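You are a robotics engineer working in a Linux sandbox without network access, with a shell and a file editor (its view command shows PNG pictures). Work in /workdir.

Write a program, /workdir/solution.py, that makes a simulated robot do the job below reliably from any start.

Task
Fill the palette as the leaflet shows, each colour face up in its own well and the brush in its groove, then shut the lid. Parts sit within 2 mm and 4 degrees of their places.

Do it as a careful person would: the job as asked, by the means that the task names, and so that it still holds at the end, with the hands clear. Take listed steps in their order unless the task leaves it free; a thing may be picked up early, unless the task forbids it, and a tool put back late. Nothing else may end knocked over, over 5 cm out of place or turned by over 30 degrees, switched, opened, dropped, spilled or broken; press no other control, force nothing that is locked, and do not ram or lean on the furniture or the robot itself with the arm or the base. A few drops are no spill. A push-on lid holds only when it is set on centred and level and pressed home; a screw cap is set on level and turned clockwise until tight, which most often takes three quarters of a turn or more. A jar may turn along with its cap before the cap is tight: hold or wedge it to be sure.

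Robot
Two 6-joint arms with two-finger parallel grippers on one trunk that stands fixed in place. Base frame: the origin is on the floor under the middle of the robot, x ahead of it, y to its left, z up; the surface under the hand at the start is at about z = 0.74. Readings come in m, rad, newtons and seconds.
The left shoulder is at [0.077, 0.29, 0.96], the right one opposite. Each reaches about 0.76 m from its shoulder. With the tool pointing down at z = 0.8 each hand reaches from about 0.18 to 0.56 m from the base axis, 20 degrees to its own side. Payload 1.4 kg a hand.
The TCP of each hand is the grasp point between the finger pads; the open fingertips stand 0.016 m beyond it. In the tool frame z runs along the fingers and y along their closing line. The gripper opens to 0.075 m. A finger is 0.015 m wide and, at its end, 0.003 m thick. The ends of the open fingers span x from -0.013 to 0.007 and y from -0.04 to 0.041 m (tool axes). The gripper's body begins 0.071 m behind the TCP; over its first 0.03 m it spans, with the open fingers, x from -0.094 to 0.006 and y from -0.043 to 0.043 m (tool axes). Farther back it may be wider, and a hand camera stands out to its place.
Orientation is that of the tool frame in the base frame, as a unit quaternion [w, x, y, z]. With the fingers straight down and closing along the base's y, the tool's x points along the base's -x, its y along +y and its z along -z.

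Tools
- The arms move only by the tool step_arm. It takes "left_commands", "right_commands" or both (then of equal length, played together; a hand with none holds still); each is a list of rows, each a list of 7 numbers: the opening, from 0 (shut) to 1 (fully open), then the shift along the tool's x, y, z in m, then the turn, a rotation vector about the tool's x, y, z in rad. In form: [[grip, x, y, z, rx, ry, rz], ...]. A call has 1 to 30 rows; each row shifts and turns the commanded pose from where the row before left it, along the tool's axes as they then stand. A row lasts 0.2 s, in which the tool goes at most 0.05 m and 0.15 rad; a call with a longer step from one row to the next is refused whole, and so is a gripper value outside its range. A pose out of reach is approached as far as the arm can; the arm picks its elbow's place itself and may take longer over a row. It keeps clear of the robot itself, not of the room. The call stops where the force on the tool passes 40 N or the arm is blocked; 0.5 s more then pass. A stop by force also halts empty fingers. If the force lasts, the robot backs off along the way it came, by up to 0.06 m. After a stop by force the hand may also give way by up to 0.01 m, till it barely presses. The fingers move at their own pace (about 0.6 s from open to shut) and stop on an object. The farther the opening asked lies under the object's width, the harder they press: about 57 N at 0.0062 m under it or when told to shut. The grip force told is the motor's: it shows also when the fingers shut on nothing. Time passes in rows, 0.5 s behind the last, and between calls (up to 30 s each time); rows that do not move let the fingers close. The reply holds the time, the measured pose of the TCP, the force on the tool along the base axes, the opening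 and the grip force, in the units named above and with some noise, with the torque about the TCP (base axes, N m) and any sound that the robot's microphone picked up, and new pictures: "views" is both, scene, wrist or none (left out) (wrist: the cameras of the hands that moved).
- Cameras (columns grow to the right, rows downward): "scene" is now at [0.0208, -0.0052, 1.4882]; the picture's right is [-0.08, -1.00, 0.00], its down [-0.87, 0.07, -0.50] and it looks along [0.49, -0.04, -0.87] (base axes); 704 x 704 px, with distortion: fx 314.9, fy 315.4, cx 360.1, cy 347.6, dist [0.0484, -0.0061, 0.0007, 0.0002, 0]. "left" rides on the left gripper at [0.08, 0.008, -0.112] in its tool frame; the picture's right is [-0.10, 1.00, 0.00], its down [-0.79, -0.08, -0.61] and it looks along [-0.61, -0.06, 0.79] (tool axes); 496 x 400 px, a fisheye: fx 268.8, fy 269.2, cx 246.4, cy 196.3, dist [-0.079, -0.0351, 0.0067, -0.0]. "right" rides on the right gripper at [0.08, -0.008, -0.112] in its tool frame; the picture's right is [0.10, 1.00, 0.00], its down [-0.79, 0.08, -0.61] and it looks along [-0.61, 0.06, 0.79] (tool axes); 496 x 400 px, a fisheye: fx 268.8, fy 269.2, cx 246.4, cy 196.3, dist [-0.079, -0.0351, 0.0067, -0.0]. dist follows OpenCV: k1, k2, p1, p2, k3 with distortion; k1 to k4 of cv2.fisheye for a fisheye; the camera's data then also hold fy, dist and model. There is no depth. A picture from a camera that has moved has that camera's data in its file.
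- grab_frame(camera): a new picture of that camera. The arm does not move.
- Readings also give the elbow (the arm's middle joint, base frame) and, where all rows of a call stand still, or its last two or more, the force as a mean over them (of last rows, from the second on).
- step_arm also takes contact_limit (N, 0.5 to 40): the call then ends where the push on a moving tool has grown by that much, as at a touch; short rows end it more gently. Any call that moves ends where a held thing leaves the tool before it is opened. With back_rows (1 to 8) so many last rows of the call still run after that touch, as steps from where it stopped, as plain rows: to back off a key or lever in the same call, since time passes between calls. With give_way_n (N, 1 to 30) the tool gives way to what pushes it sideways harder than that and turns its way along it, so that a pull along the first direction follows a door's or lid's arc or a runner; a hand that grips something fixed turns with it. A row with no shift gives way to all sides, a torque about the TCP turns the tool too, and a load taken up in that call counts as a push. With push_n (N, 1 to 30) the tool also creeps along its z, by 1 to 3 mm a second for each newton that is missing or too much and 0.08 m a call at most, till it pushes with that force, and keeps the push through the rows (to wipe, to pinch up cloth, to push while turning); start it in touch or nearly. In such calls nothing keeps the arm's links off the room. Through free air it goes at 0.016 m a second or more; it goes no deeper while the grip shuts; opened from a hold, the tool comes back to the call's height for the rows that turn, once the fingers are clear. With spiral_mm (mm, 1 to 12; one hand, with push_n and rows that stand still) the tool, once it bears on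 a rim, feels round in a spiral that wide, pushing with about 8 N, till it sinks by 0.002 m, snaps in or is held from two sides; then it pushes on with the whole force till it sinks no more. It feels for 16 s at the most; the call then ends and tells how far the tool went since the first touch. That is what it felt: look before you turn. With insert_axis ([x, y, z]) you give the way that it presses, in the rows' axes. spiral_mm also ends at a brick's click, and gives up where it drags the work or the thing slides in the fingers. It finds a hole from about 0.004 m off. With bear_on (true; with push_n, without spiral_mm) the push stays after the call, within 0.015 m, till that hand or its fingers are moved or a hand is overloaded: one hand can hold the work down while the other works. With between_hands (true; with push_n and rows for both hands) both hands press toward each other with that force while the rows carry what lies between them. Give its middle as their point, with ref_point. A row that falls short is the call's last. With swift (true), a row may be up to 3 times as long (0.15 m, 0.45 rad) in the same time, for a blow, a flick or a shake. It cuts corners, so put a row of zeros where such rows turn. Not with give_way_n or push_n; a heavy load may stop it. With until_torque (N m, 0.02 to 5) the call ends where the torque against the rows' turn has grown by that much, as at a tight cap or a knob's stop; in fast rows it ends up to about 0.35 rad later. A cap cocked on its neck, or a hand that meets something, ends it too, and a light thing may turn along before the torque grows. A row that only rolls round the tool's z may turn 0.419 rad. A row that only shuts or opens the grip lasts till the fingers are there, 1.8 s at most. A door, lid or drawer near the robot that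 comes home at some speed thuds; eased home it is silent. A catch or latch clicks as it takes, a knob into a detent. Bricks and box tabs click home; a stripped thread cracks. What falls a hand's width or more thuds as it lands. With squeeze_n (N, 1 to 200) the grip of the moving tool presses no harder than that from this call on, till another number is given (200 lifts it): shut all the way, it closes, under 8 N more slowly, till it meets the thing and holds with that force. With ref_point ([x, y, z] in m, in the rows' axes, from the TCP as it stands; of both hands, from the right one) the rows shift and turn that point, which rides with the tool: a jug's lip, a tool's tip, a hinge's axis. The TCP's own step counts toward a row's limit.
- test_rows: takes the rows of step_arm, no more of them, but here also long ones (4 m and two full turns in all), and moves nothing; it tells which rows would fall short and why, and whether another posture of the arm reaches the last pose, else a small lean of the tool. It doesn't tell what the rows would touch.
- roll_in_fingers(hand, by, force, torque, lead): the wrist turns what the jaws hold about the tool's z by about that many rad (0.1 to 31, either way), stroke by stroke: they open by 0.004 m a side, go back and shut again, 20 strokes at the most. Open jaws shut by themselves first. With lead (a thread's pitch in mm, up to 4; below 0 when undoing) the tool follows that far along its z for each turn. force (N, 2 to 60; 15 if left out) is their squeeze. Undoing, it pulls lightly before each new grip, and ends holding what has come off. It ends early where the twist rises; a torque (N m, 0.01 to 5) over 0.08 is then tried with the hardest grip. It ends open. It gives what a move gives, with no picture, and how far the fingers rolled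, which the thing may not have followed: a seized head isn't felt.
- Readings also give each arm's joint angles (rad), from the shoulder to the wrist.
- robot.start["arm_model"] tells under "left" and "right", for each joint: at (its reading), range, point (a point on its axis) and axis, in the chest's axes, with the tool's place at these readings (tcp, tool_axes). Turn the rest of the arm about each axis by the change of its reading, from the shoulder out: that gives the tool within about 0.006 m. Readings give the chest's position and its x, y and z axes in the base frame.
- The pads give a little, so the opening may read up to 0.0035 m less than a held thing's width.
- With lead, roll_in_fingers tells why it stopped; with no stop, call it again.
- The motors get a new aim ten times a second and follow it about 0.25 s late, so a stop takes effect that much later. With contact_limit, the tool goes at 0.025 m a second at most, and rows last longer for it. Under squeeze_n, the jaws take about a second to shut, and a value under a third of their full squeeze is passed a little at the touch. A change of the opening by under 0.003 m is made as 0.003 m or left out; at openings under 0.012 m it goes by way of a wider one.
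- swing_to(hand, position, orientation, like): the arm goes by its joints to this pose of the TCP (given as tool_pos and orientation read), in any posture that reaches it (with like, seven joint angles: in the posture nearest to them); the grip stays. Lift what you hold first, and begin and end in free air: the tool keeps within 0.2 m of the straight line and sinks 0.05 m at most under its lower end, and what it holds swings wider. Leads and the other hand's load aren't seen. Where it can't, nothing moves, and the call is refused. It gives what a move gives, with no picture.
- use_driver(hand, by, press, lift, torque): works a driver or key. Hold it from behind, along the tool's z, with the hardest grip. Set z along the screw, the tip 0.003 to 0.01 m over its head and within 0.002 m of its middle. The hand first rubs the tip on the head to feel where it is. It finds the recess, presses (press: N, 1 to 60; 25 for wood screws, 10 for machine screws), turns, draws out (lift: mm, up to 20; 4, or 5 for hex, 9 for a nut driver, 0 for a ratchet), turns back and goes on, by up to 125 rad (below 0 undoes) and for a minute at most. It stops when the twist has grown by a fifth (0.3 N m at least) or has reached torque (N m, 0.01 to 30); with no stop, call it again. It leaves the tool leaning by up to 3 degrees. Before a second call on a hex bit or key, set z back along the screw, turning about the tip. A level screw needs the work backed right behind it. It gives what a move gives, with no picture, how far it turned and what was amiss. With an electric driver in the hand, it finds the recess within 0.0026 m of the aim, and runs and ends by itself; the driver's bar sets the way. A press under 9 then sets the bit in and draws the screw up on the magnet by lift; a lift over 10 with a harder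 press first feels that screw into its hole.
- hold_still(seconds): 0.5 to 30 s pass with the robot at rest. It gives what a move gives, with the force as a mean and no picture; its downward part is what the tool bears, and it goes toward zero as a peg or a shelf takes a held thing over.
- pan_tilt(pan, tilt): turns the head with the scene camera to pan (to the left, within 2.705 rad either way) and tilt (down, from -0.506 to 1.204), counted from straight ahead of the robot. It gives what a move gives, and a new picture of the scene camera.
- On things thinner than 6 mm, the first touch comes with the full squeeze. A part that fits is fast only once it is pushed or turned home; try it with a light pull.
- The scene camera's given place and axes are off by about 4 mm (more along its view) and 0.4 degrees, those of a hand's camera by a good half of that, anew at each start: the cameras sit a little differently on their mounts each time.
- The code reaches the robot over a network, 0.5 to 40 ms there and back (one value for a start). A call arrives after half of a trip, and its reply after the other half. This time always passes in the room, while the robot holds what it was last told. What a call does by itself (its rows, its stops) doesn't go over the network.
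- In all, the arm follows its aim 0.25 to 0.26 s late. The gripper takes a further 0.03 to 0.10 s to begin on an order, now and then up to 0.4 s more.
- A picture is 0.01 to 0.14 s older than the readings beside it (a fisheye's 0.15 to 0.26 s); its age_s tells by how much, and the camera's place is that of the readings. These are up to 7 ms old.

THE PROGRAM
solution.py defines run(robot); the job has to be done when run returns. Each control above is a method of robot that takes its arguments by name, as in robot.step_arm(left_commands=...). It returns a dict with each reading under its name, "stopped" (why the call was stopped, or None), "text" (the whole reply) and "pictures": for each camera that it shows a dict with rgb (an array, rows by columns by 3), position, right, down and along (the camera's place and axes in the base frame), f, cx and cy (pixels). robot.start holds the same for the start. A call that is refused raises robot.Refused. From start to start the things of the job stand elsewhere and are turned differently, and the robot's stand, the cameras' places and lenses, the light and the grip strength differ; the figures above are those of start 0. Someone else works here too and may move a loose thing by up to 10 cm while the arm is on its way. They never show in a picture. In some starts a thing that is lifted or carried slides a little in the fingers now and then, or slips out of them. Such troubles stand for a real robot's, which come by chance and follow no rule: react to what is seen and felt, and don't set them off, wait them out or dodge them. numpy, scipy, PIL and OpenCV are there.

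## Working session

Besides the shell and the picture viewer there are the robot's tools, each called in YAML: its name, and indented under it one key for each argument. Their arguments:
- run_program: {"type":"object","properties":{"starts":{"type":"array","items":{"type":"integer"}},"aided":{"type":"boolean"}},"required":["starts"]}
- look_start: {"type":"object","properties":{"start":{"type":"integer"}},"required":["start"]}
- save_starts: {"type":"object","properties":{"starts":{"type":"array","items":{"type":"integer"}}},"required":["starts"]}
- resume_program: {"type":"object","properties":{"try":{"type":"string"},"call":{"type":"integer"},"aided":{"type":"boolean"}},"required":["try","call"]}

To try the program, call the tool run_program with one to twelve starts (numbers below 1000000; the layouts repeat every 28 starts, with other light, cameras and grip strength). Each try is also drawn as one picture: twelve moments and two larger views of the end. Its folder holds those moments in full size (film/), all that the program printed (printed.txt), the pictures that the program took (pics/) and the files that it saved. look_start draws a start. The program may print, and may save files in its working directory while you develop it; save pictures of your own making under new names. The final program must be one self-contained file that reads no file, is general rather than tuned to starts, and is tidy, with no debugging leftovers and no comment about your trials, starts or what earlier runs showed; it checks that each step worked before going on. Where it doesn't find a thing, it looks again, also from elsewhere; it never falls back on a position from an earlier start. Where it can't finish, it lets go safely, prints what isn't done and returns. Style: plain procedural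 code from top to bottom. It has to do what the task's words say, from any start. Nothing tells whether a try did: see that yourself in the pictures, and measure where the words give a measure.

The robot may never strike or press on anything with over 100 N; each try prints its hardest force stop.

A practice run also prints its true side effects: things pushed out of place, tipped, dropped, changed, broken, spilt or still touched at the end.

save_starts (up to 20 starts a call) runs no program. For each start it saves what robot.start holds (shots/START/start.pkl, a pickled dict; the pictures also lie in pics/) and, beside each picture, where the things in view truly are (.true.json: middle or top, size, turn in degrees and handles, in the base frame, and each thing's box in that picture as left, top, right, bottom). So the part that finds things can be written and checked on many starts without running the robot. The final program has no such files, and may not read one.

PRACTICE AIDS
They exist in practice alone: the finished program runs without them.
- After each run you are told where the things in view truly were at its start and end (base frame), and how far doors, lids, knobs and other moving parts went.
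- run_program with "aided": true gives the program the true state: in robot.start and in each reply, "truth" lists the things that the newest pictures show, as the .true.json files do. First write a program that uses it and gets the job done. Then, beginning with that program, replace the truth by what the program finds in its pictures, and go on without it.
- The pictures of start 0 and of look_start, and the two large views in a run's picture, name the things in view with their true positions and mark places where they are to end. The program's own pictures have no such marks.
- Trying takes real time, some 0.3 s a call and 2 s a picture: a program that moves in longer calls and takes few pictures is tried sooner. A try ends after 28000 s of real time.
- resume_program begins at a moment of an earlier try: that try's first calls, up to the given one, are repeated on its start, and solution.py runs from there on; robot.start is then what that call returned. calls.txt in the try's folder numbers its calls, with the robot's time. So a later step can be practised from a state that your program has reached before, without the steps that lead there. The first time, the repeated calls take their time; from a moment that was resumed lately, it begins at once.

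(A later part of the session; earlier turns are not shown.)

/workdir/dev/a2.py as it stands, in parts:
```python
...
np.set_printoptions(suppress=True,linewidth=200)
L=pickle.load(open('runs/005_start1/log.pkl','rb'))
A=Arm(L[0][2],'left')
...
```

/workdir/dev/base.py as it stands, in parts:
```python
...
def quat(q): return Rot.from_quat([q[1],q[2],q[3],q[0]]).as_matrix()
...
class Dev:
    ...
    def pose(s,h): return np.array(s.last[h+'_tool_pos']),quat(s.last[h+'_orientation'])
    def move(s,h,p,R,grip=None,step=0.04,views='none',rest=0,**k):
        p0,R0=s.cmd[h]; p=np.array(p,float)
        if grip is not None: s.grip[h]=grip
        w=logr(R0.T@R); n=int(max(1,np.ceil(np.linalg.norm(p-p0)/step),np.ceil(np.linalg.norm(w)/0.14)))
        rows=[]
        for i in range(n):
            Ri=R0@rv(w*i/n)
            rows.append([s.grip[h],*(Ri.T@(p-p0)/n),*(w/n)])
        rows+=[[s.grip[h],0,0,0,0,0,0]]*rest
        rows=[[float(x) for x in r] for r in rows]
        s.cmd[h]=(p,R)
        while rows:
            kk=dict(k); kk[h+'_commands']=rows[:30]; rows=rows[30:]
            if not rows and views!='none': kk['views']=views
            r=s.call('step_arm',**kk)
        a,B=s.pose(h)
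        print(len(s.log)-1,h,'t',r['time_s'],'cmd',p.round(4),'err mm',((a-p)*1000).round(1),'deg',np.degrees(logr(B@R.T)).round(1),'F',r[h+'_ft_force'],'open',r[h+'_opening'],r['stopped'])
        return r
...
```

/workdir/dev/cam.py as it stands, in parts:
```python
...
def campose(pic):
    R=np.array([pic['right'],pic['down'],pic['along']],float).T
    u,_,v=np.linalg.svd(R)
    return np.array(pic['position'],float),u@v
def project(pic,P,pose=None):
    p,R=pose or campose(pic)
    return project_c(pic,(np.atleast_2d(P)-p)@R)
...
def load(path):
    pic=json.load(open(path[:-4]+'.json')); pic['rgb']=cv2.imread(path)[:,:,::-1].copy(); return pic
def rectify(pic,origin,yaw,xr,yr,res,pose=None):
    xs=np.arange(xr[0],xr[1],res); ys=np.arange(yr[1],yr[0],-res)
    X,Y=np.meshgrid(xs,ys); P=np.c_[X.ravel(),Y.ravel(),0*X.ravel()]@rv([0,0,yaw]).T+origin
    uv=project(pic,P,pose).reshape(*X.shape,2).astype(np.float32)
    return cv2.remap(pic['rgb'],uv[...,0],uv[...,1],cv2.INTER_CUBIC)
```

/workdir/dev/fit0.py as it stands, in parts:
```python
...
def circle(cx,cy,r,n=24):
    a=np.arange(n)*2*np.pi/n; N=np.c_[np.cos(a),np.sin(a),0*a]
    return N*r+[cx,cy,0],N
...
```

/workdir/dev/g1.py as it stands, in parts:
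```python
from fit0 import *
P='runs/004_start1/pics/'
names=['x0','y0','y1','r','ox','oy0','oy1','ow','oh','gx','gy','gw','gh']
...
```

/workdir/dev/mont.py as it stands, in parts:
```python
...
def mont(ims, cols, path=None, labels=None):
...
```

View /workdir/view/a.png

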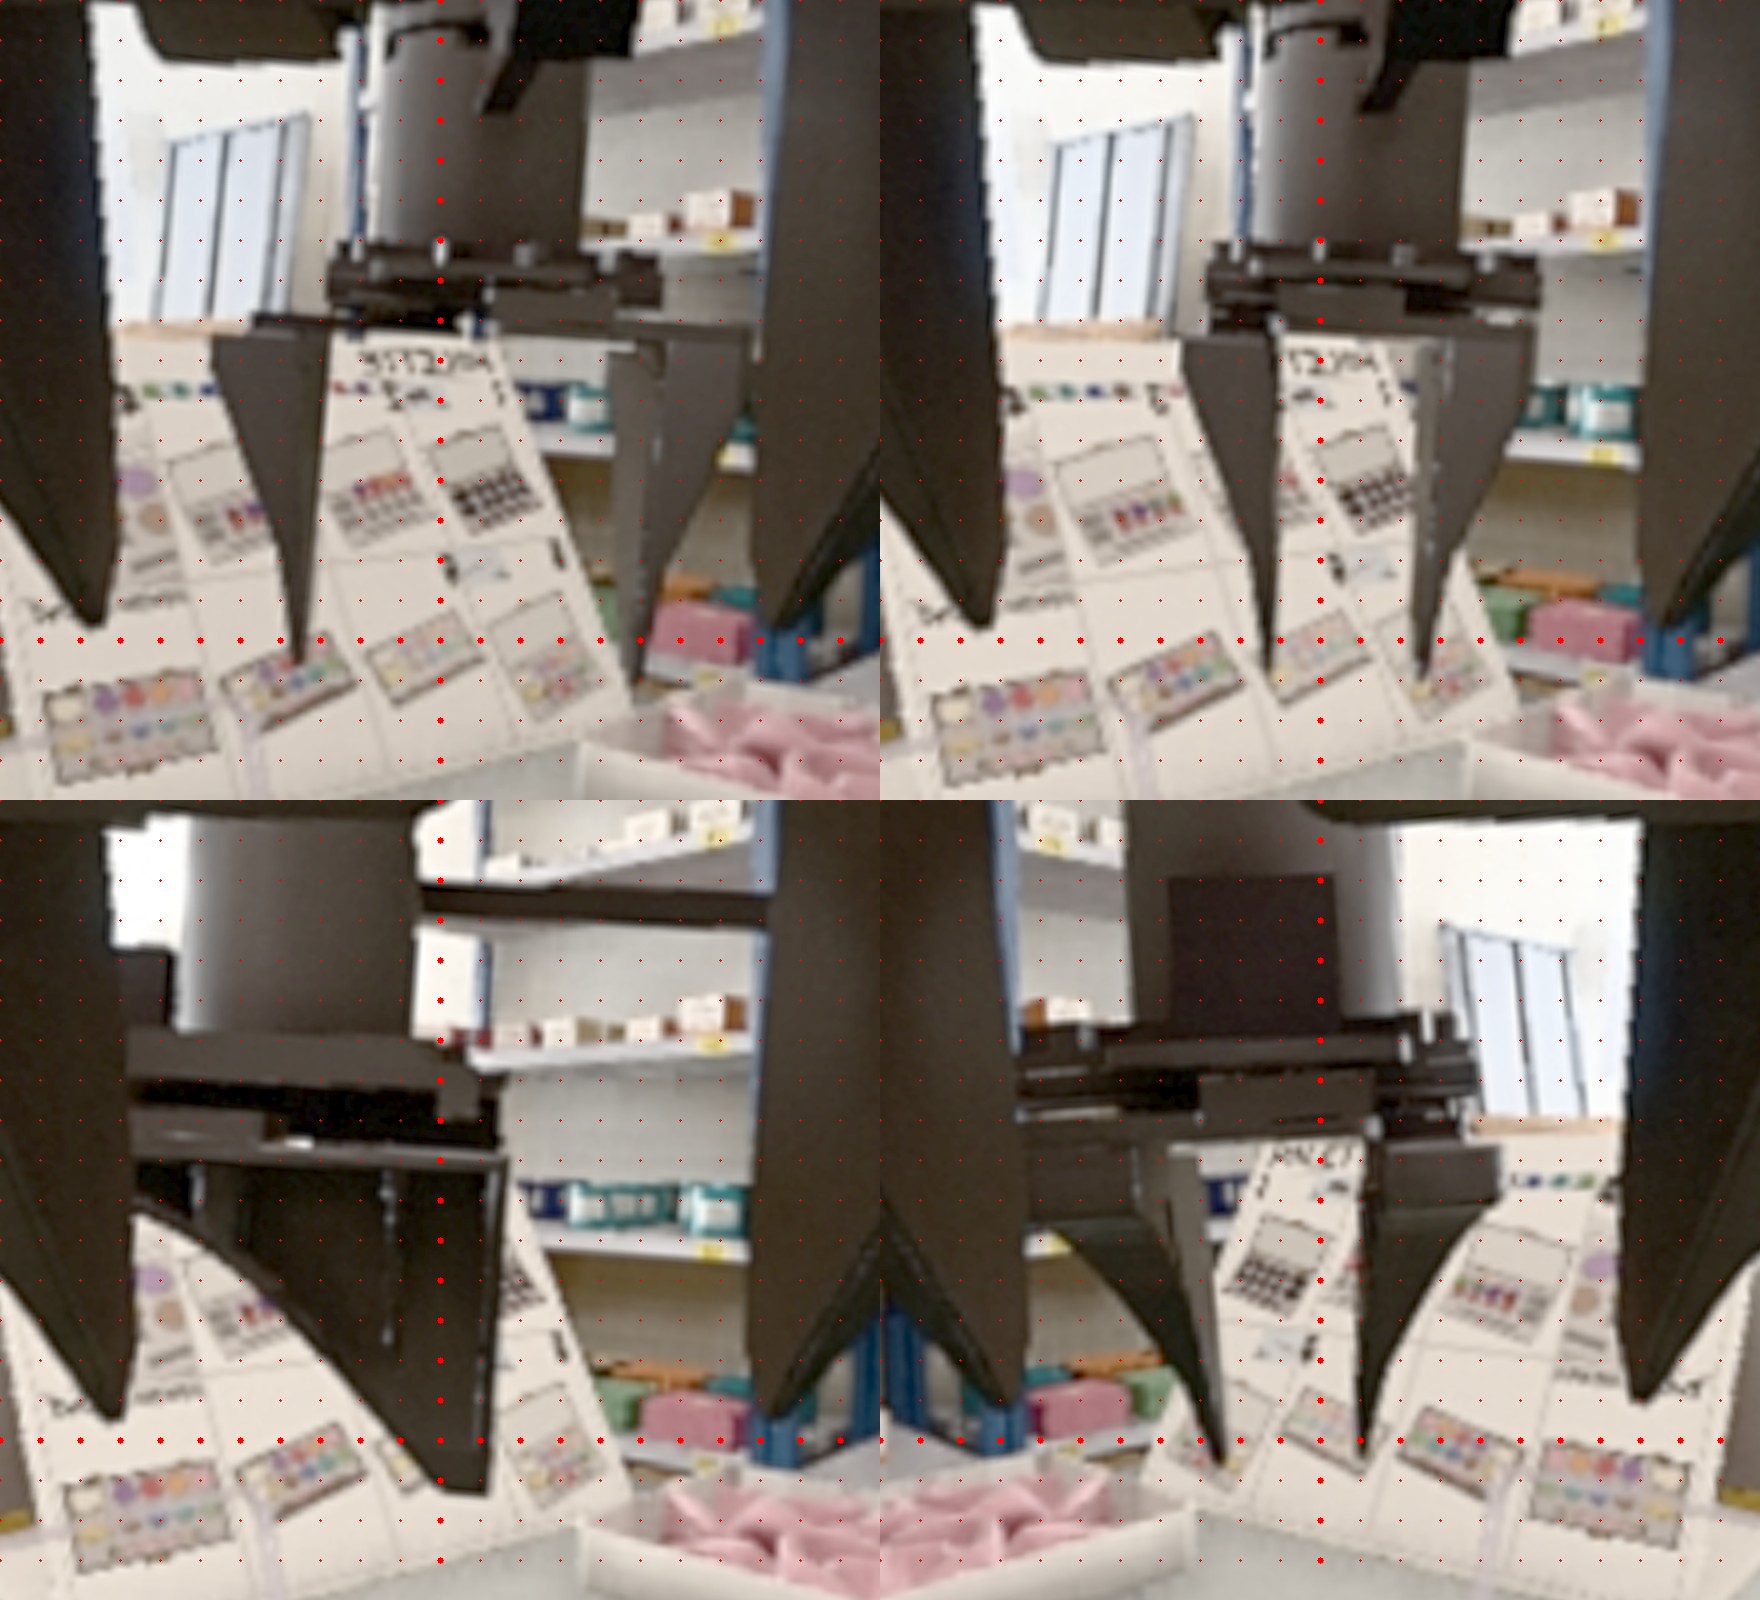

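```bash
cd /workdir; grep -o '{"name": "palette leaflet"[^}]*}' shots/*/pics/*.true.json | head -3;  grep -o '{"name": "face cloth tray"[^}]*}' shots/*/pics/*scene.true.json | head -2; cat > dev/a4.py <<'E'
from cam import *; from mont import *
ims=[];tips=[]
for s in range(28):
    pic=load(f'shots/{s}/pics/000_scene.png')
    t=json.load(open(f'shots/{s}/pics/000_scene.true.json'))['things']; c=[x for x in t if x['name']=='face cloth']
    c=np.array(c[0]['centre']) if c else np.array([.496,.56,.758])
    uv=project(pic,c+[.23,-.2,.1])[0].astype(int); h=int(pic['f']*.26)
    im=cv2.getRectSubPix(pic['rgb'],(int(2.5*h),2*h),tuple(map(float,uv)))[:,:,::-1]
    ims.append(cv2.resize(im,(375,300),interpolation=cv2.INTER_CUBIC))
mont(ims,5,'view/a.png',list(range(28)))
for s in range(8):
    for h in('left','right'):
        pic=load(f'shots/{s}/pics/000_{h}.png')
        tips.append(cv2.resize(pic['rgb'][140:220,150:350,::-1],None,fx=4,fy=2,interpolation=cv2.INTER_CUBIC))
mont(tips,2,'view/b.png')
E
python3 dev/a4.py
```

```text
shots/24/pics/000_left.true.json:{"name": "palette leaflet", "centre": [0.74, 0.38, 0.873], "size": [0.42, 0.193, 0.265], "yaw": -94.0, "tilt": 0, "foot_top_z": [0.74, 1.005], "box": [235, 209, 448, 373]}
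shots/24/pics/000_right.true.json:{"name": "palette leaflet", "centre": [0.74, 0.38, 0.873], "size": [0.42, 0.193, 0.265], "yaw": -94.0, "tilt": 0, "foot_top_z": [0.74, 1.005], "box": [384, 232, 502, 373]}
shots/24/pics/000_scene.true.json:{"name": "palette leaflet", "centre": [0.74, 0.38, 0.873], "size": [0.42, 0.193, 0.265], "yaw": -94.0, "tilt": 0, "foot_top_z": [0.74, 1.005], "box": [184, 227, 325, 326]}
shots/11/pics/000_scene.true.json:{"name": "face cloth tray", "centre": [0.495, 0.565, 0.76], "size": [0.19, 0.21, 0.04], "yaw": -90.0, "tilt": 0, "foot_top_z": [0.74, 0.78], "box": [145, 310, 232, 371]}
shots/12/pics/000_scene.true.json:{"name": "face cloth tray", "centre": [0.495, 0.465, 0.76], "size": [0.19, 0.21, 0.04], "yaw": -90.0, "tilt": 0, "foot_top_z": [0.74, 0.78], "box": [101, 317, 205, 399]}
```

View /workdir/view/a.png

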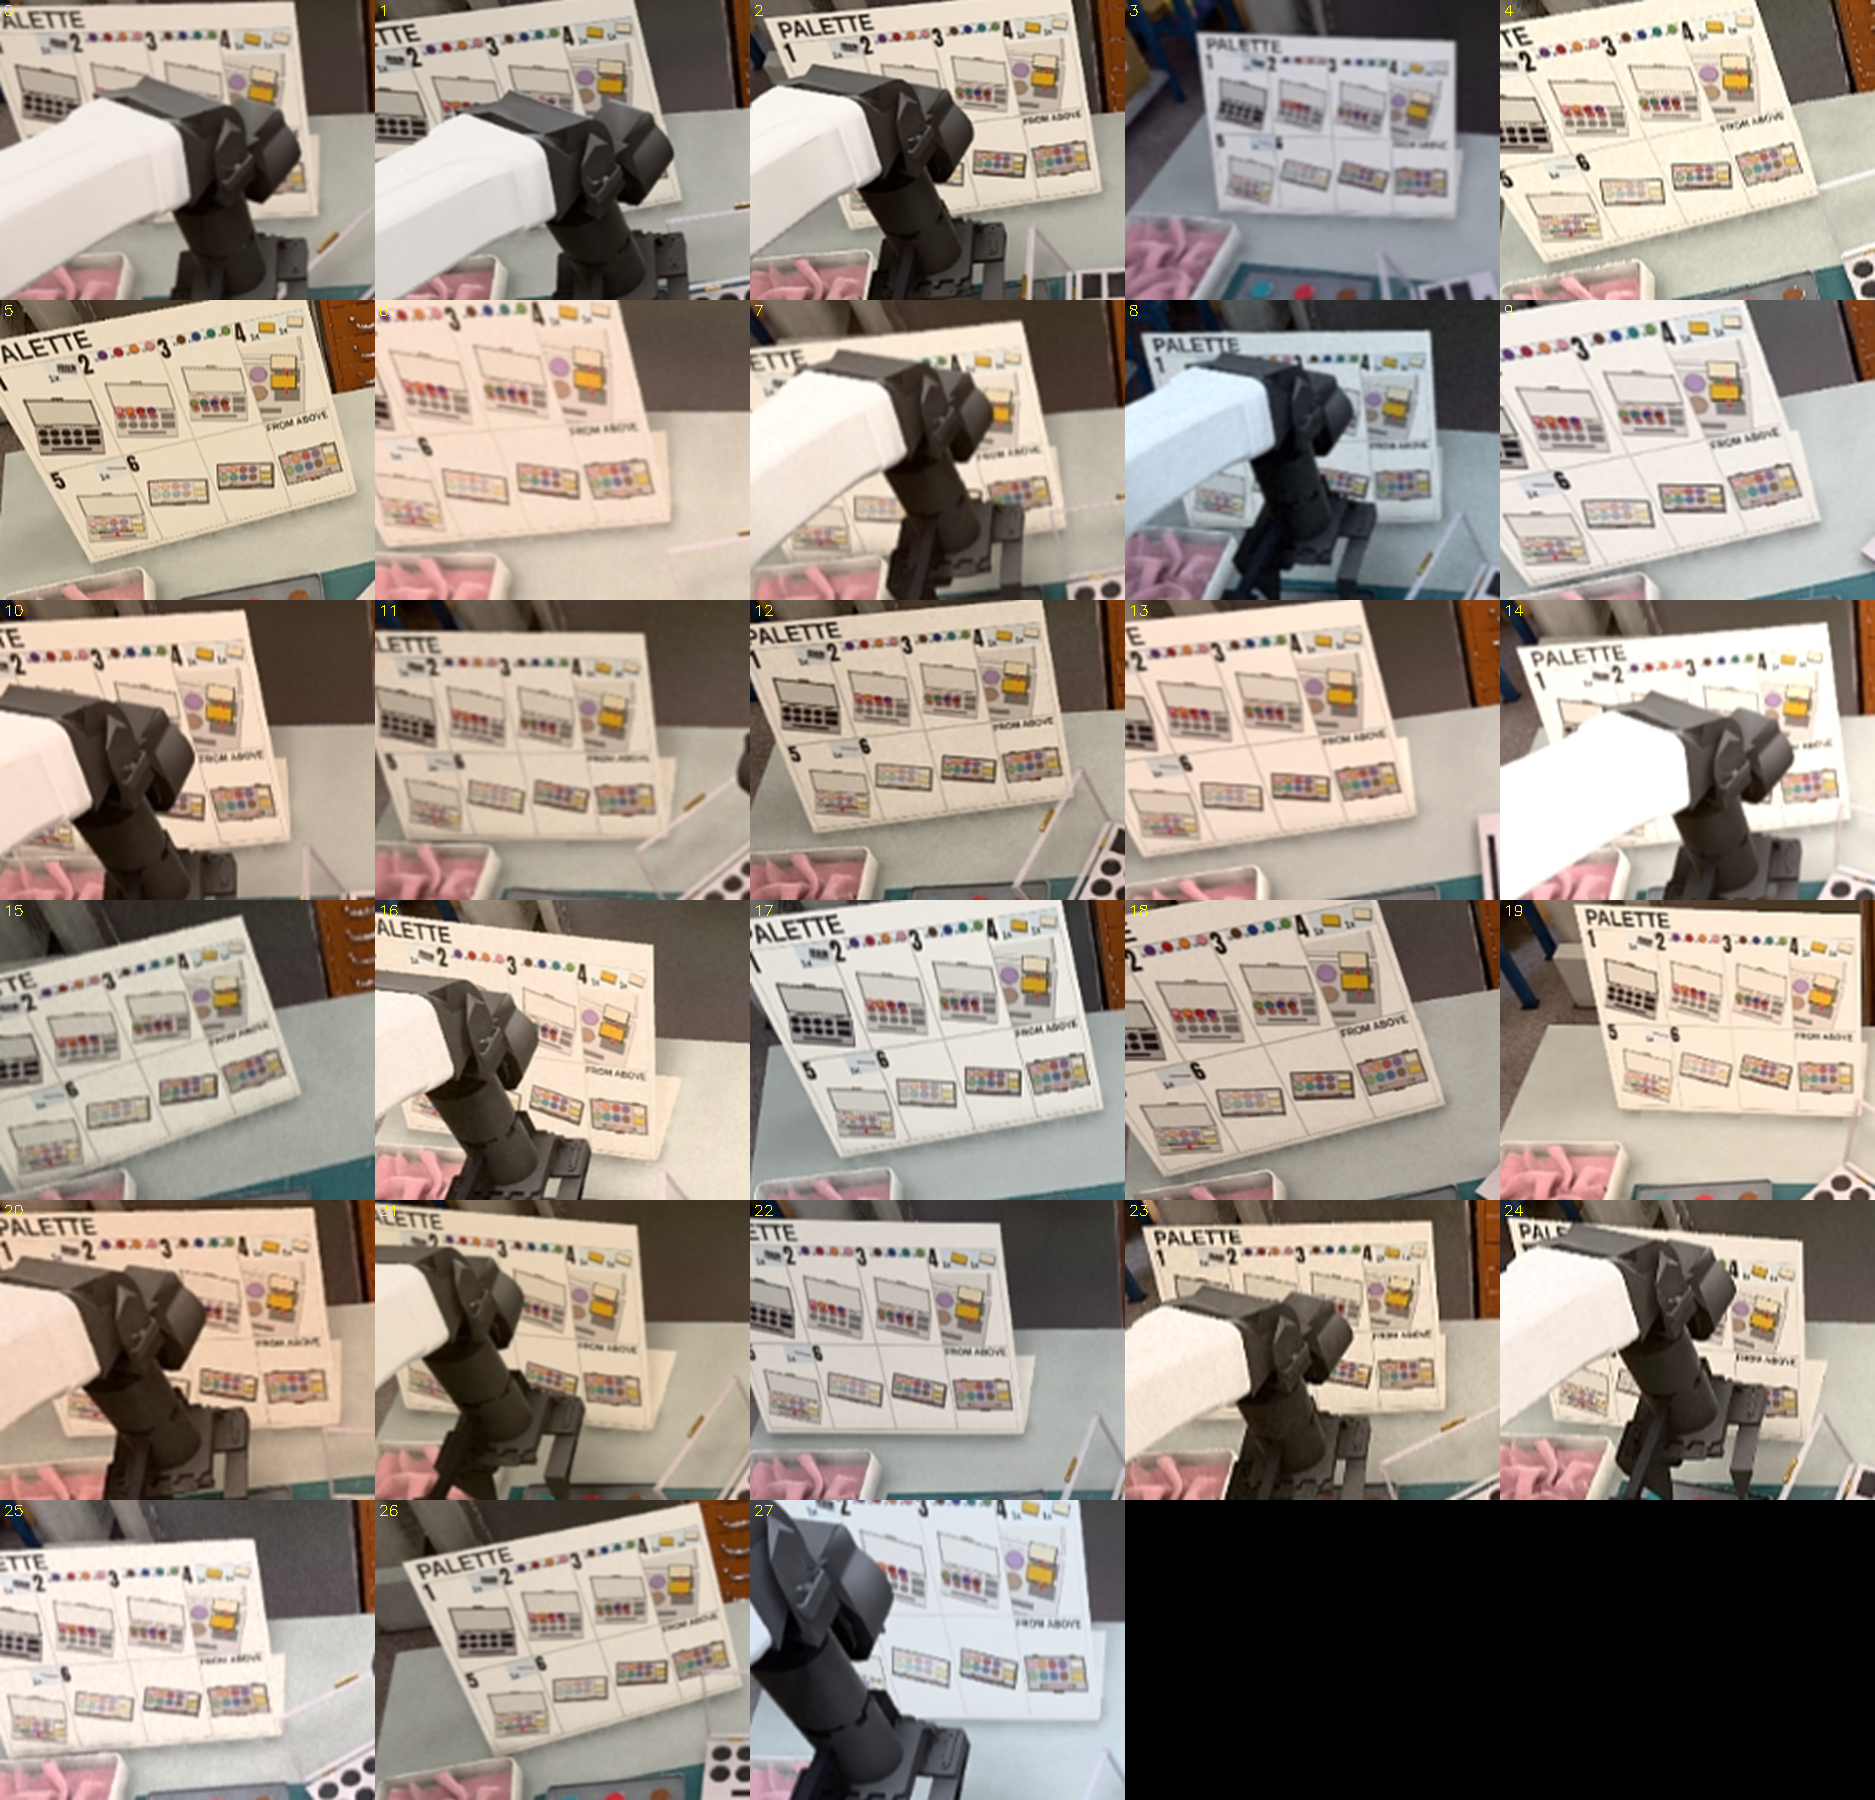

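```bash
cd /workdir; cat > dev/a5.py <<'E'
from cam import *; from mont import *
np.set_printoptions(suppress=True,linewidth=200)
for h in('left','right'):
    a=[];ims=[]
    for s in range(28):
        d=pickle.load(open(f'shots/{s}/start.pkl','rb')); pic=d['pictures'][h]
        p,R=campose(pic); tp=np.array(d[h+'_tool_pos']); tR=quat(d[h+'_orientation'])
        a.append(np.r_[tR.T@(p-tp)*1000,(tR.T@R).ravel(),pic['cx'],pic['cy'],pic['f']]); ims.append(pic['rgb'].mean(2))
    print(np.mean(a,0).round(4)); print(np.std(a,0).round(4))
    ims=np.array(ims); ims/=np.percentile(ims,90,axis=(1,2))[:,None,None]
    globals()[h]=np.percentile(ims,75,axis=0)
mont([cv2.resize((np.clip(x,0,1)**.7*255).astype(np.uint8)[140:260,130:360],None,fx=4,fy=4,interpolation=cv2.INTER_CUBIC) for x in(left,right)],2,'view/a.png')
b=cv2.imread('view/b.png'); a=cv2.imread('view/a.png')
cv2.imwrite('view/a.png',np.vstack([a[:,:1600],cv2.resize(b,(1600,640))]))
E
python3 dev/a5.py
```

```text
[  79.2505    7.8294 -112.6618   -0.0975   -0.7871   -0.6091    0.9952   -0.077    -0.0598    0.0002   -0.6121    0.7908  246.4     196.3     268.8   ]
[0.8043 0.5788 0.1773 0.001  0.0008 0.001  0.0001 0.001  0.001  0.001  0.001  0.0008 0.     0.     0.    ]
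[  79.8431   -7.7633 -111.7245    0.0975   -0.787    -0.6092    0.9952    0.0771    0.0598   -0.0001   -0.6121    0.7908  246.4     196.3     268.8   ]
[0.9496 0.7469 0.171  0.001  0.0007 0.0009 0.0001 0.001  0.0014 0.0014 0.0009 0.0007 0.     0.     0.    ]
```

View /workdir/view/a.png

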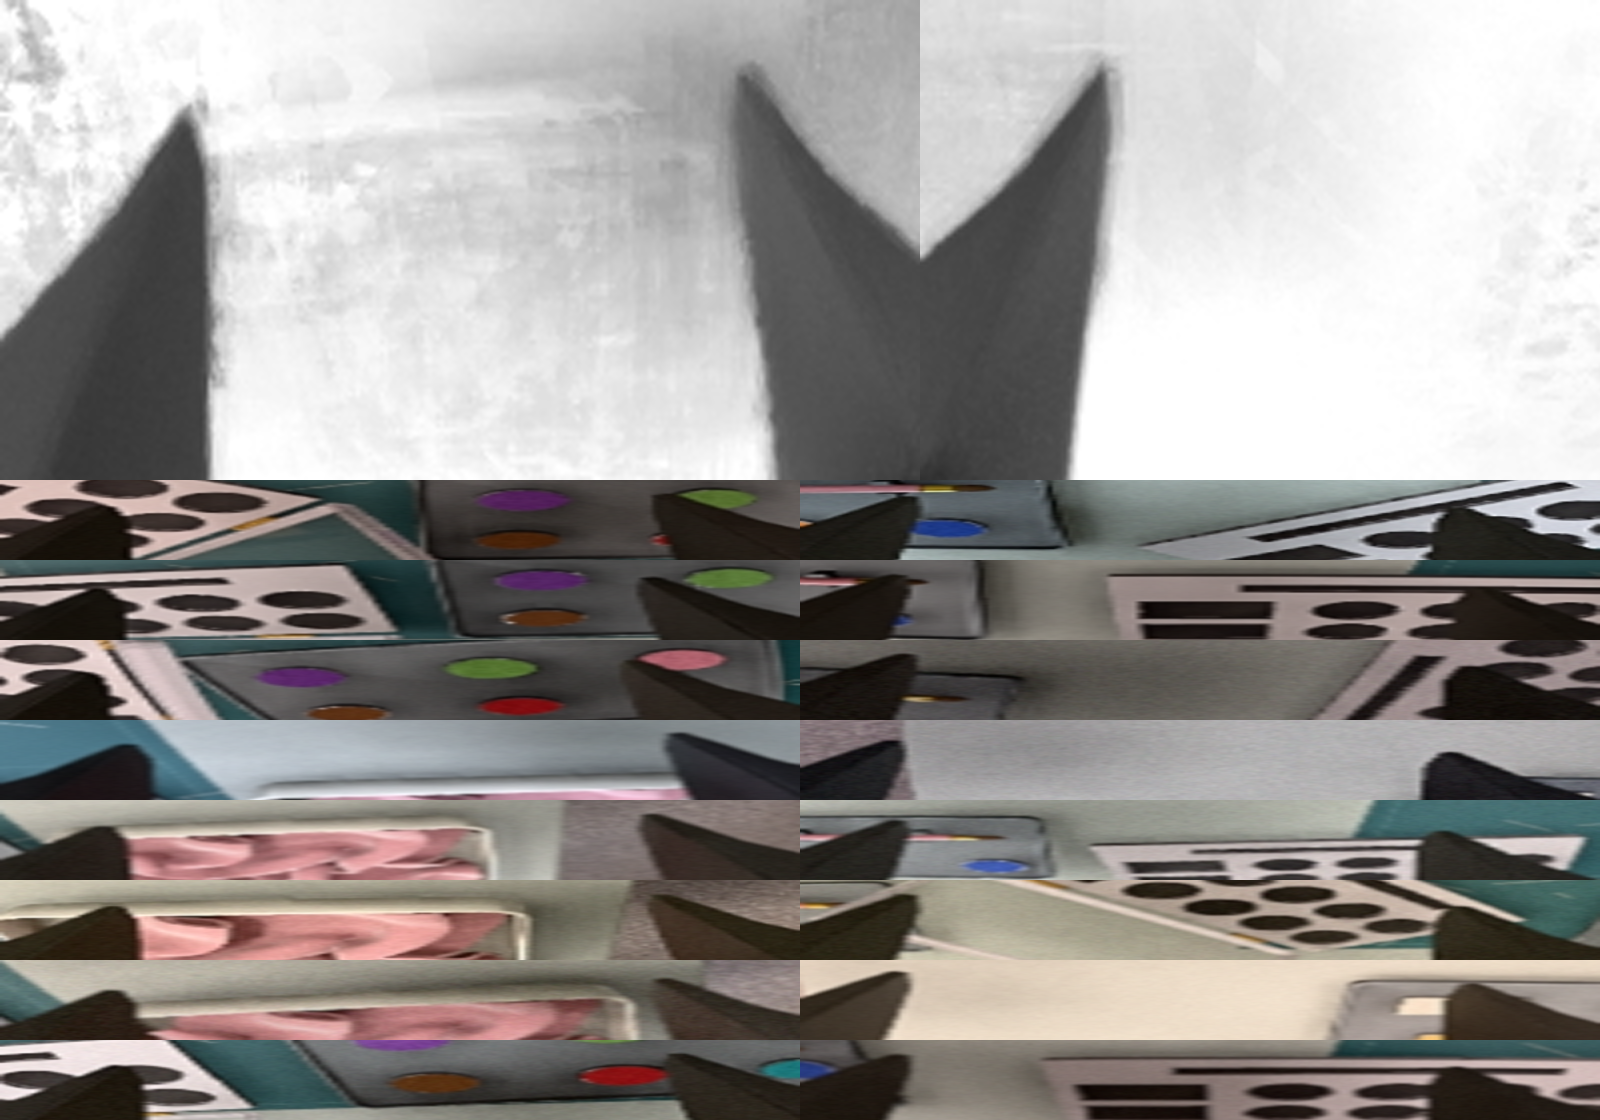

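```bash
cd /workdir; cat > dev/a6.py <<'E'
from cam import *; from mont import *
from scipy.ndimage import map_coordinates, gaussian_filter
from scipy.optimize import least_squares
np.set_printoptions(suppress=True,linewidth=200)
def nominal(h):
    s=1 if h=='left' else -1
    R=np.array([[-.0975*s,-.787,-.6091],[.9952,-.077*s,-.0598*s],[0,-.6121,.7908]]); u,_,v=np.linalg.svd(R)
    return np.array([.0795,.0078*s,-.1122]),u@v
def model(g,o):
    P=[];N=[]; d=np.linspace(.002,.034,17)
    for s in(-1,1):
        P+=[np.c_[.007+0*d,s*(o/2+g[0]+g[1]*d+g[2]*d*d+g[7]*d**3),g[3]-d],np.c_[g[4]-g[5]*d[:10]-g[6]*d[:10]**2,s*o/2+0*d[:10],g[3]-d[:10]],np.c_[[.007]*3,s*(o/2+g[0]*np.array([.35,.5,.65])),[g[3]]*3]]
        N+=[np.tile([0,s,.2],(17,1)),np.tile([0,-s,0.],(10,1)),np.tile([0,0,1.],(3,1))]
    return np.vstack(P),np.vstack(N)
def edge(pic,img,P,N,pose,reach):
    uv=project(pic,P,pose); n=project(pic,P+N*1e-4,pose)-uv; n/=np.linalg.norm(n,axis=1)[:,None]
    s=np.arange(-reach-1,reach+1.01,0.25); q=uv[:,None]+s[None,:,None]*n[:,None]
    v=map_coordinates(img,[q[...,1],q[...,0]],order=1,mode='nearest')
    g=v[:,6:]-v[:,:-6]; s=s[3:-3]
    k=np.clip(g.argmax(1),1,len(s)-2); i=np.arange(len(k)); a,b,c=g[i,k-1],g[i,k],g[i,k+1]
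    off=s[k]+0.25*np.clip(0.5*(a-c)/np.minimum(a-2*b+c,-1e-9),-1,1)
    return uv+off[:,None]*n,n,b
D=[]
for s in range(28):
    d=pickle.load(open(f'shots/{s}/start.pkl','rb'))
    for h in('left','right'): D.append((h,d['pictures'][h],d[h+'_opening'],len(D)))
L=pickle.load(open('runs/004_start1/log.pkl','rb'))
for i in (9,10): D.append(('left',L[i][2]['pictures']['left'],L[i][2]['left_opening'],2))
L=pickle.load(open('runs/005_start1/log.pkl','rb'))
for i in (11,): D.append(('left',L[i][2]['pictures']['left'],L[i][2]['left_opening'],2))
g=np.array([.002,.1,2,.016,-.004,.7,0,0]); X=np.zeros((56,3)); sc=np.array([1e-3,.1,1,1e-3,1e-3,.1,1,100])
imgs=[gaussian_filter(np.log(d[1]['rgb'].mean(2)+40),.5) for d in D]
for reach in [8,6,4,3,2,1.5,1.5]:
    E=[edge(pic,im,*model(g,o),(nominal(h)[0]+X[k],nominal(h)[1]),reach) for (h,pic,o,k),im in zip(D,imgs)]
    def res(x):
        gg=g+x[:8]*sc; XX=X+x[8:].reshape(-1,3)*1e-3; r=[]
        for (h,pic,o,k),(q,n,b) in zip(D,E):
            r.append(((project(pic,model(gg,o)[0],(nom[h][0]+XX[k],nom[h][1]))-q)*n).sum(1)*(b>.08))
        return np.r_[np.concatenate(r),XX.ravel()*100,XX.mean(0)*3000]
    nom={h:nominal(h) for h in('left','right')}
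    o=least_squares(res,np.zeros(8+168),loss='cauchy',f_scale=reach/4,max_nfev=6)
    g=g+o.x[:8]*sc; X=X+o.x[8:].reshape(-1,3)*1e-3
    print(reach,np.median(abs(o.fun)),g.round(5))
print((X*1000).round(1)[:8],X.std(0)*1000,((X@nom['left'][1]).std(0)*1000))
print(o.fun[:56*60].reshape(56,60).mean(0).round(1))
ims=[]
for i in (2,3,7,57):
    h,pic,op,k=D[i]; im=cv2.resize(pic['rgb'][140:230,155:345,::-1],None,fx=4,fy=4,interpolation=cv2.INTER_CUBIC)
    for u in (project(pic,model(g,op)[0],(nom[h][0]+X[k],nom[h][1]))-[155,140]+.5)*4: cv2.circle(im,tuple(u.astype(int)),1,(0,0,255),-1)
    ims.append(im)
P='runs/004_start1/pics/'
z=lambda f,x,y:cv2.resize(cv2.imread(P+f)[y-36:y+36,x-38:x+38],None,fx=5,fy=5,interpolation=cv2.INTER_NEAREST)
ims+=[np.hstack([z('010_left.png',234,155),z('010_left.png',137,166)]),np.hstack([z('018_right.png',196,121),z('018_right.png',216,206)])]
mont(ims,2,'view/a.png')
E
python3 dev/a6.py
```

```text
8 0.4835945521443592 [ 0.00212  0.11994  0.84312  0.01374 -0.00561  0.83405 -0.03373 38.81786]
6 0.3173315622867802 [ 0.00293  0.13571 -0.34052  0.01443 -0.00431  0.78172 -0.1844  81.09298]
4 0.2217067089397843 [  0.00221   0.27106  -8.93334   0.01424  -0.00316   1.124   -14.09775 232.59488]
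3 0.20631269635792981 [  0.00224   0.28343  -9.78016   0.0142   -0.0032    1.1082  -13.65135 249.15162]
2 0.19819747930131537 [  0.00219   0.2871   -9.9434    0.01424  -0.00315   1.10098 -13.28751 251.54488]
1.5 0.18786610735572373 [  0.00219   0.28901 -10.10379   0.01421  -0.00345   1.03544 -10.52928 254.87378]
1.5 0.1866398165828136 [  0.00219   0.28797 -10.03593   0.0142   -0.00359   1.00029  -8.90079 253.61597]
[[-1.7  0.3  1.3]
 [ 0.8  0.5 -0.2]
 [ 1.1  1.9  0.2]
 [-3.9  0.2  6.5]
 [ 2.4  4.3  0.5]
 [-2.2  0.2  2.8]
 [-0.2 -2.4 -1.7]
 [ 2.5  2.3  2.1]] [1.75661018 1.37333304 2.49533002] [1.33462997 1.4137696  2.72367642]
[-0.2  0.   0.1  0.1  0.1 -0.  -0.1 -0.1 -0.1 -0.1 -0.   0.1  0.3  0.2  0.1  0.   0.   0.1  0.2  0.1  0.1  0.1 -0.  -0.1 -0.   0.1  0.1  0.2  0.  -0.2 -0.2 -0.  -0.1  0.1 -0.  -0.  -0.1 -0.2 -0.3
 -0.3 -0.2 -0.1  0.2  0.  -0.1 -0.3 -0.2 -0.1 -0.2 -0.1 -0.1 -0.1 -0.2 -0.2 -0.2 -0.1 -0.1  0.1 -0.1 -0.2]
```

View /workdir/view/a.png

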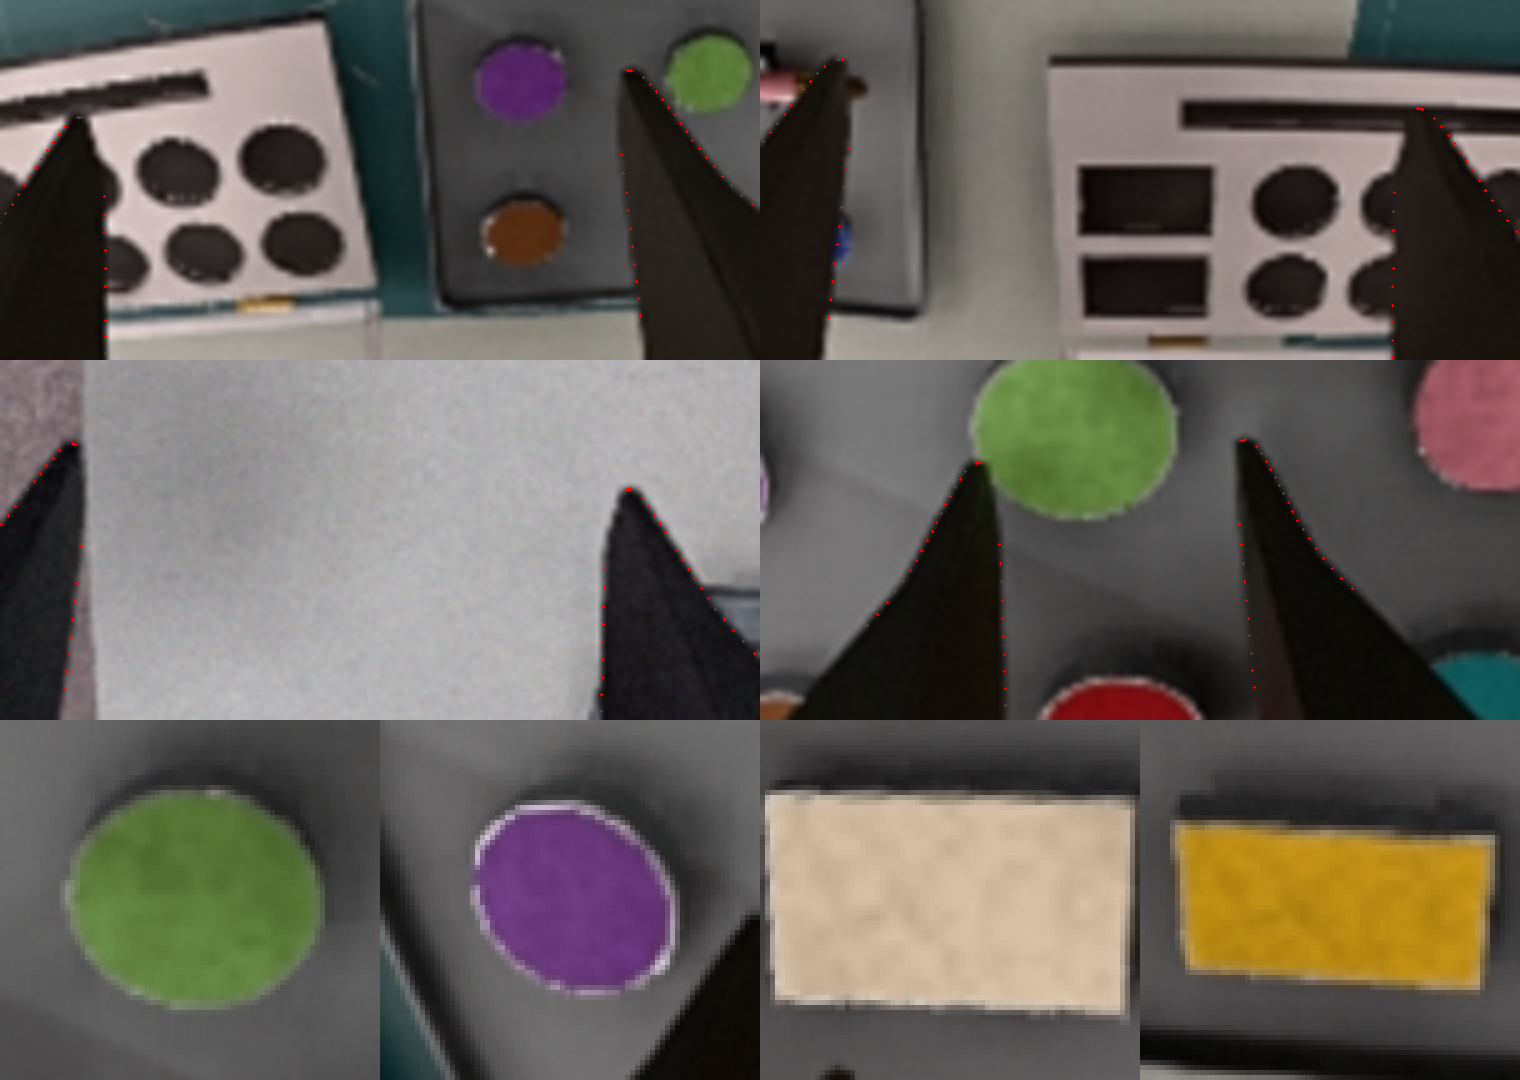

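```bash
cd /workdir
cat > dev/a7.py <<'E'
from cam import *; from mont import *
np.set_printoptions(suppress=True,linewidth=200)
names=['pink','orange','red','purple','green','teal','blue','brown','cream','yellow']
rows=[];C=[]
for s in range(28):
    pic=load(f'shots/{s}/pics/000_scene.png')
    t=json.load(open(f'shots/{s}/pics/000_scene.true.json'))['things']; P=[x for x in t if x['name'].endswith(' pan')]
    row=[];cs=[]
    for x in P:
        im=rectify(pic,np.array([*x['centre'][:2],.751]),0,(-.04,.04),(-.04,.04),.002)
        row.append(cv2.resize(im[:,:,::-1],(60,60)))
    rows.append(np.hstack(row))
mont(rows,3,'view/a.png')
E
python3 dev/a7.py
```

```text
(no output)
```

View /workdir/view/a.png

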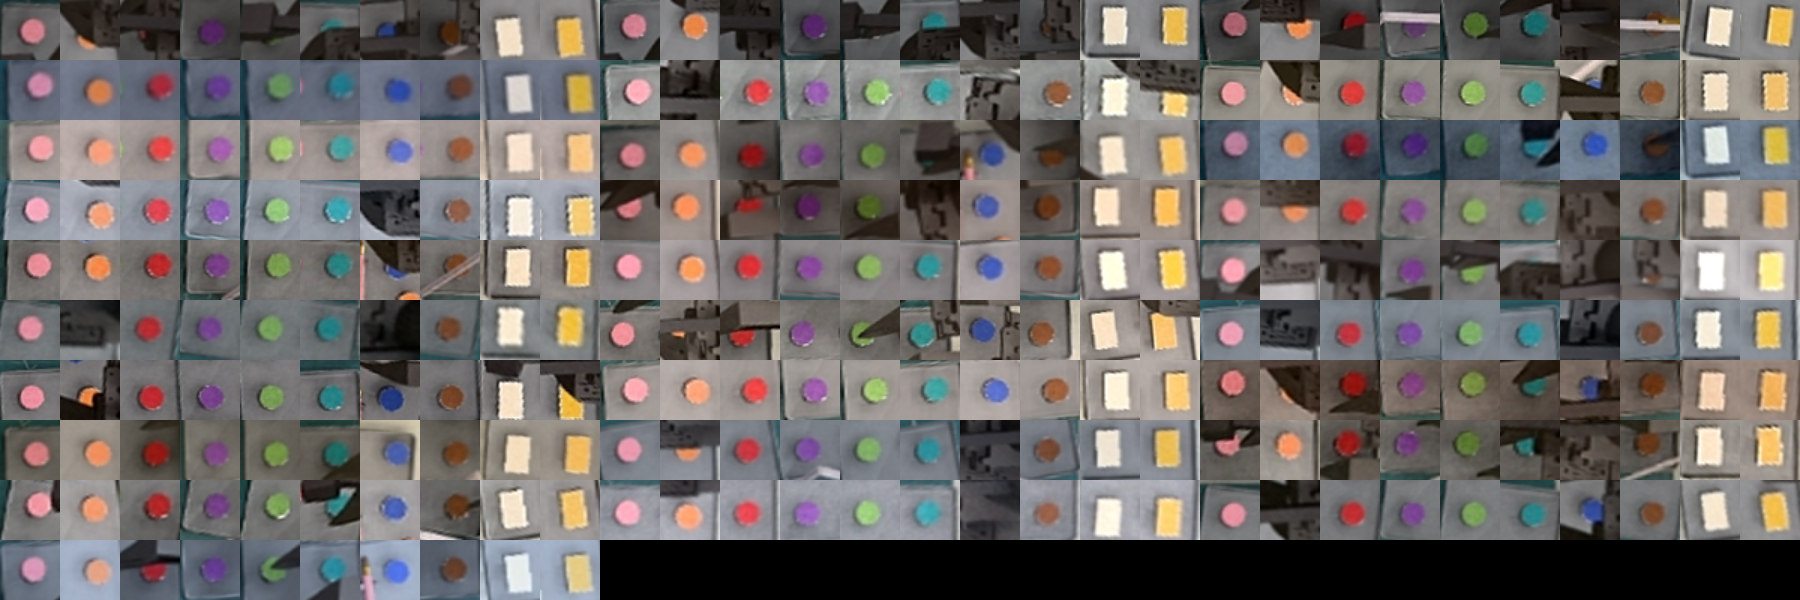

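```bash
cd /workdir; cat > dev/a7.py <<'E'
from cam import *; from mont import *
np.set_printoptions(suppress=True,linewidth=200)
names=['pink','orange','red','purple','green','teal','blue','brown','cream','yellow']
F={n:[] for n in names}
for s in range(28):
    pic=load(f'shots/{s}/pics/000_scene.png')
    t=json.load(open(f'shots/{s}/pics/000_scene.true.json'))['things']; P=[x for x in t if x['name'].endswith(' pan')]
    top=rectify(pic,np.array([.45,0,.751]),0,(-.22,.22),(-.5,.5),.004).reshape(-1,3).astype(float)
    v=top.mean(1); sat=(top.max(1)-top.min(1))/(v+1)
    ok=(v>np.percentile(v,45))&(top.max(1)<250); ch=top[ok]/v[ok,None]; c=np.median(ch,0)
    white=c*np.percentile(v,75); trays=[]
    for n,x in zip(names,P):
        im=rectify(pic,np.array([*x['centre'][:2],.751]),0,(-.04,.04),(-.04,.04),.002).astype(float)
        b=cv2.blur(im,(9,9)); sd=np.sqrt((cv2.blur(im**2,(9,9))-b**2).sum(2).clip(0))
        ring=np.median(np.r_[im[:3].reshape(-1,3),im[-3:].reshape(-1,3),im[:,:3].reshape(-1,3),im[:,-3:].reshape(-1,3)],0)
        d=np.linalg.norm(b-ring,axis=2)-2*sd; d=d[14:27,14:27]; i=np.unravel_index(d.argmax(),d.shape); col=b[14:27,14:27][i]
        if d.max()>35 and col.max()>70 and (np.ptp(col/c)>25 or n=='cream') and ring.mean()>.3*white.mean(): F[n].append(col/white); trays.append(ring/white)
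    print(s,white.round(),np.median(trays,0).round(2),end=' | ')
print()
for n in names:
    a=np.array(F[n]); v=a.mean(1); x=(a[:,0]-(a[:,1]+a[:,2])/2)/v; y=.866*(a[:,1]-a[:,2])/v
    h=np.degrees(np.arctan2(y,x)); h=np.where(h<-170,h+360,h); sa=np.hypot(x,y)
    print(n,len(a),np.median(a,0).round(2),'hue',np.percentile(h,[0,10,50,90,100]).round(),'sat',np.percentile(sa,[0,10,50,90,100]).round(2),'v',np.percentile(v,[0,10,50,90,100]).round(2))
E
python3 dev/a7.py
```

```text
0 [175. 170. 160.] [0.4  0.4  0.42] | 1 [173. 171. 164.] [0.72 0.73 0.77] | 2 [174. 172. 161.] [0.54 0.54 0.58] | 3 [160. 167. 177.] [0.62 0.63 0.68] | 4 [208. 206. 191.] [0.66 0.68 0.73] | 5 [196. 187. 165.] [0.71 0.72 0.77] | 6 [238. 221. 204.] [0.66 0.68 0.72] | 7 [181. 173. 160.] [0.63 0.61 0.64] | 8 [163. 181. 191.] [0.56 0.59 0.63] | 9 [201. 205. 204.] [0.71 0.73 0.78] | 10 [215. 199. 180.] [0.67 0.67 0.71] | 11 [202. 191. 175.] [0.61 0.64 0.67] | 12 [176. 168. 154.] [0.66 0.68 0.72] | 13 [219. 207. 196.] [0.62 0.63 0.67] | 14 [243. 235. 224.] [0.73 0.74 0.78] | 15 [160. 161. 153.] [0.67 0.7  0.75] | 16 [238. 225. 206.] [0.5  0.51 0.53] | 17 [173. 178. 176.] [0.7  0.72 0.78] | 18 [173. 166. 157.] [0.66 0.67 0.72] | 19 [240. 227. 207.] [0.67 0.68 0.72] | 20 [192. 169. 147.] [0.52 0.53 0.55] | 21 [212. 201. 177.] [0.61 0.61 0.63] | 22 [180. 183. 181.] [0.66 0.68 0.73] | 23 [195. 184. 167.] [0.46 0.48 0.49] | 24 [221. 216. 202.] [0.51 0.52 0.55] | 25 [211. 208. 206.] [0.73 0.75 0.8 ] | 26 [168. 166. 157.] [0.69 0.71 0.74] | 27 [215. 230. 242.] [0.48 0.48 0.51] | 
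pink 26 [1.19 0.77 0.89] hue [-21. -20. -16. -15. -15.] sat [0.3  0.33 0.4  0.45 0.5 ] v [0.74 0.8  0.95 1.08 1.12]
orange 18 [1.18 0.76 0.55] hue [14. 17. 19. 21. 25.] sat [0.49 0.51 0.68 0.93 0.95] v [0.78 0.79 0.84 0.9  0.94]
red 23 [1.01 0.26 0.31] hue [-6. -4. -3. -1.  1.] sat [1.16 1.21 1.33 1.86 1.97] v [0.31 0.34 0.54 0.6  0.62]
purple 26 [0.67 0.38 0.85] hue [-85. -84. -83. -80. -76.] sat [0.56 0.57 0.64 0.83 0.85] v [0.35 0.43 0.64 0.7  0.72]
green 21 [0.68 0.9  0.53] hue [ 91.  93.  96.  99. 100.] sat [0.42 0.43 0.48 0.57 0.73] v [0.44 0.56 0.7  0.77 0.79]
teal 18 [0.24 0.78 0.84] hue [185. 185. 186. 186. 186.] sat [0.75 0.82 0.9  0.99 1.1 ] v [0.46 0.49 0.61 0.66 0.67]
blue 14 [0.32 0.46 0.94] hue [-133. -133. -131. -130. -130.] sat [0.84 0.86 0.96 1.04 1.23] v [0.43 0.47 0.57 0.62 0.64]
brown 22 [0.64 0.4  0.26] hue [16. 17. 21. 25. 25.] sat [0.6  0.69 0.77 1.06 1.2 ] v [0.24 0.28 0.43 0.49 0.52]
cream 28 [1.26 1.23 1.16] hue [-142.   22.   31.   44.  115.] sat [0.01 0.05 0.08 0.12 0.14] v [1.01 1.05 1.22 1.35 1.46]
yellow 28 [1.25 1.03 0.53] hue [38. 39. 42. 44. 56.] sat [0.4  0.5  0.64 0.88 0.98] v [0.84 0.84 0.93 1.01 1.04]
```

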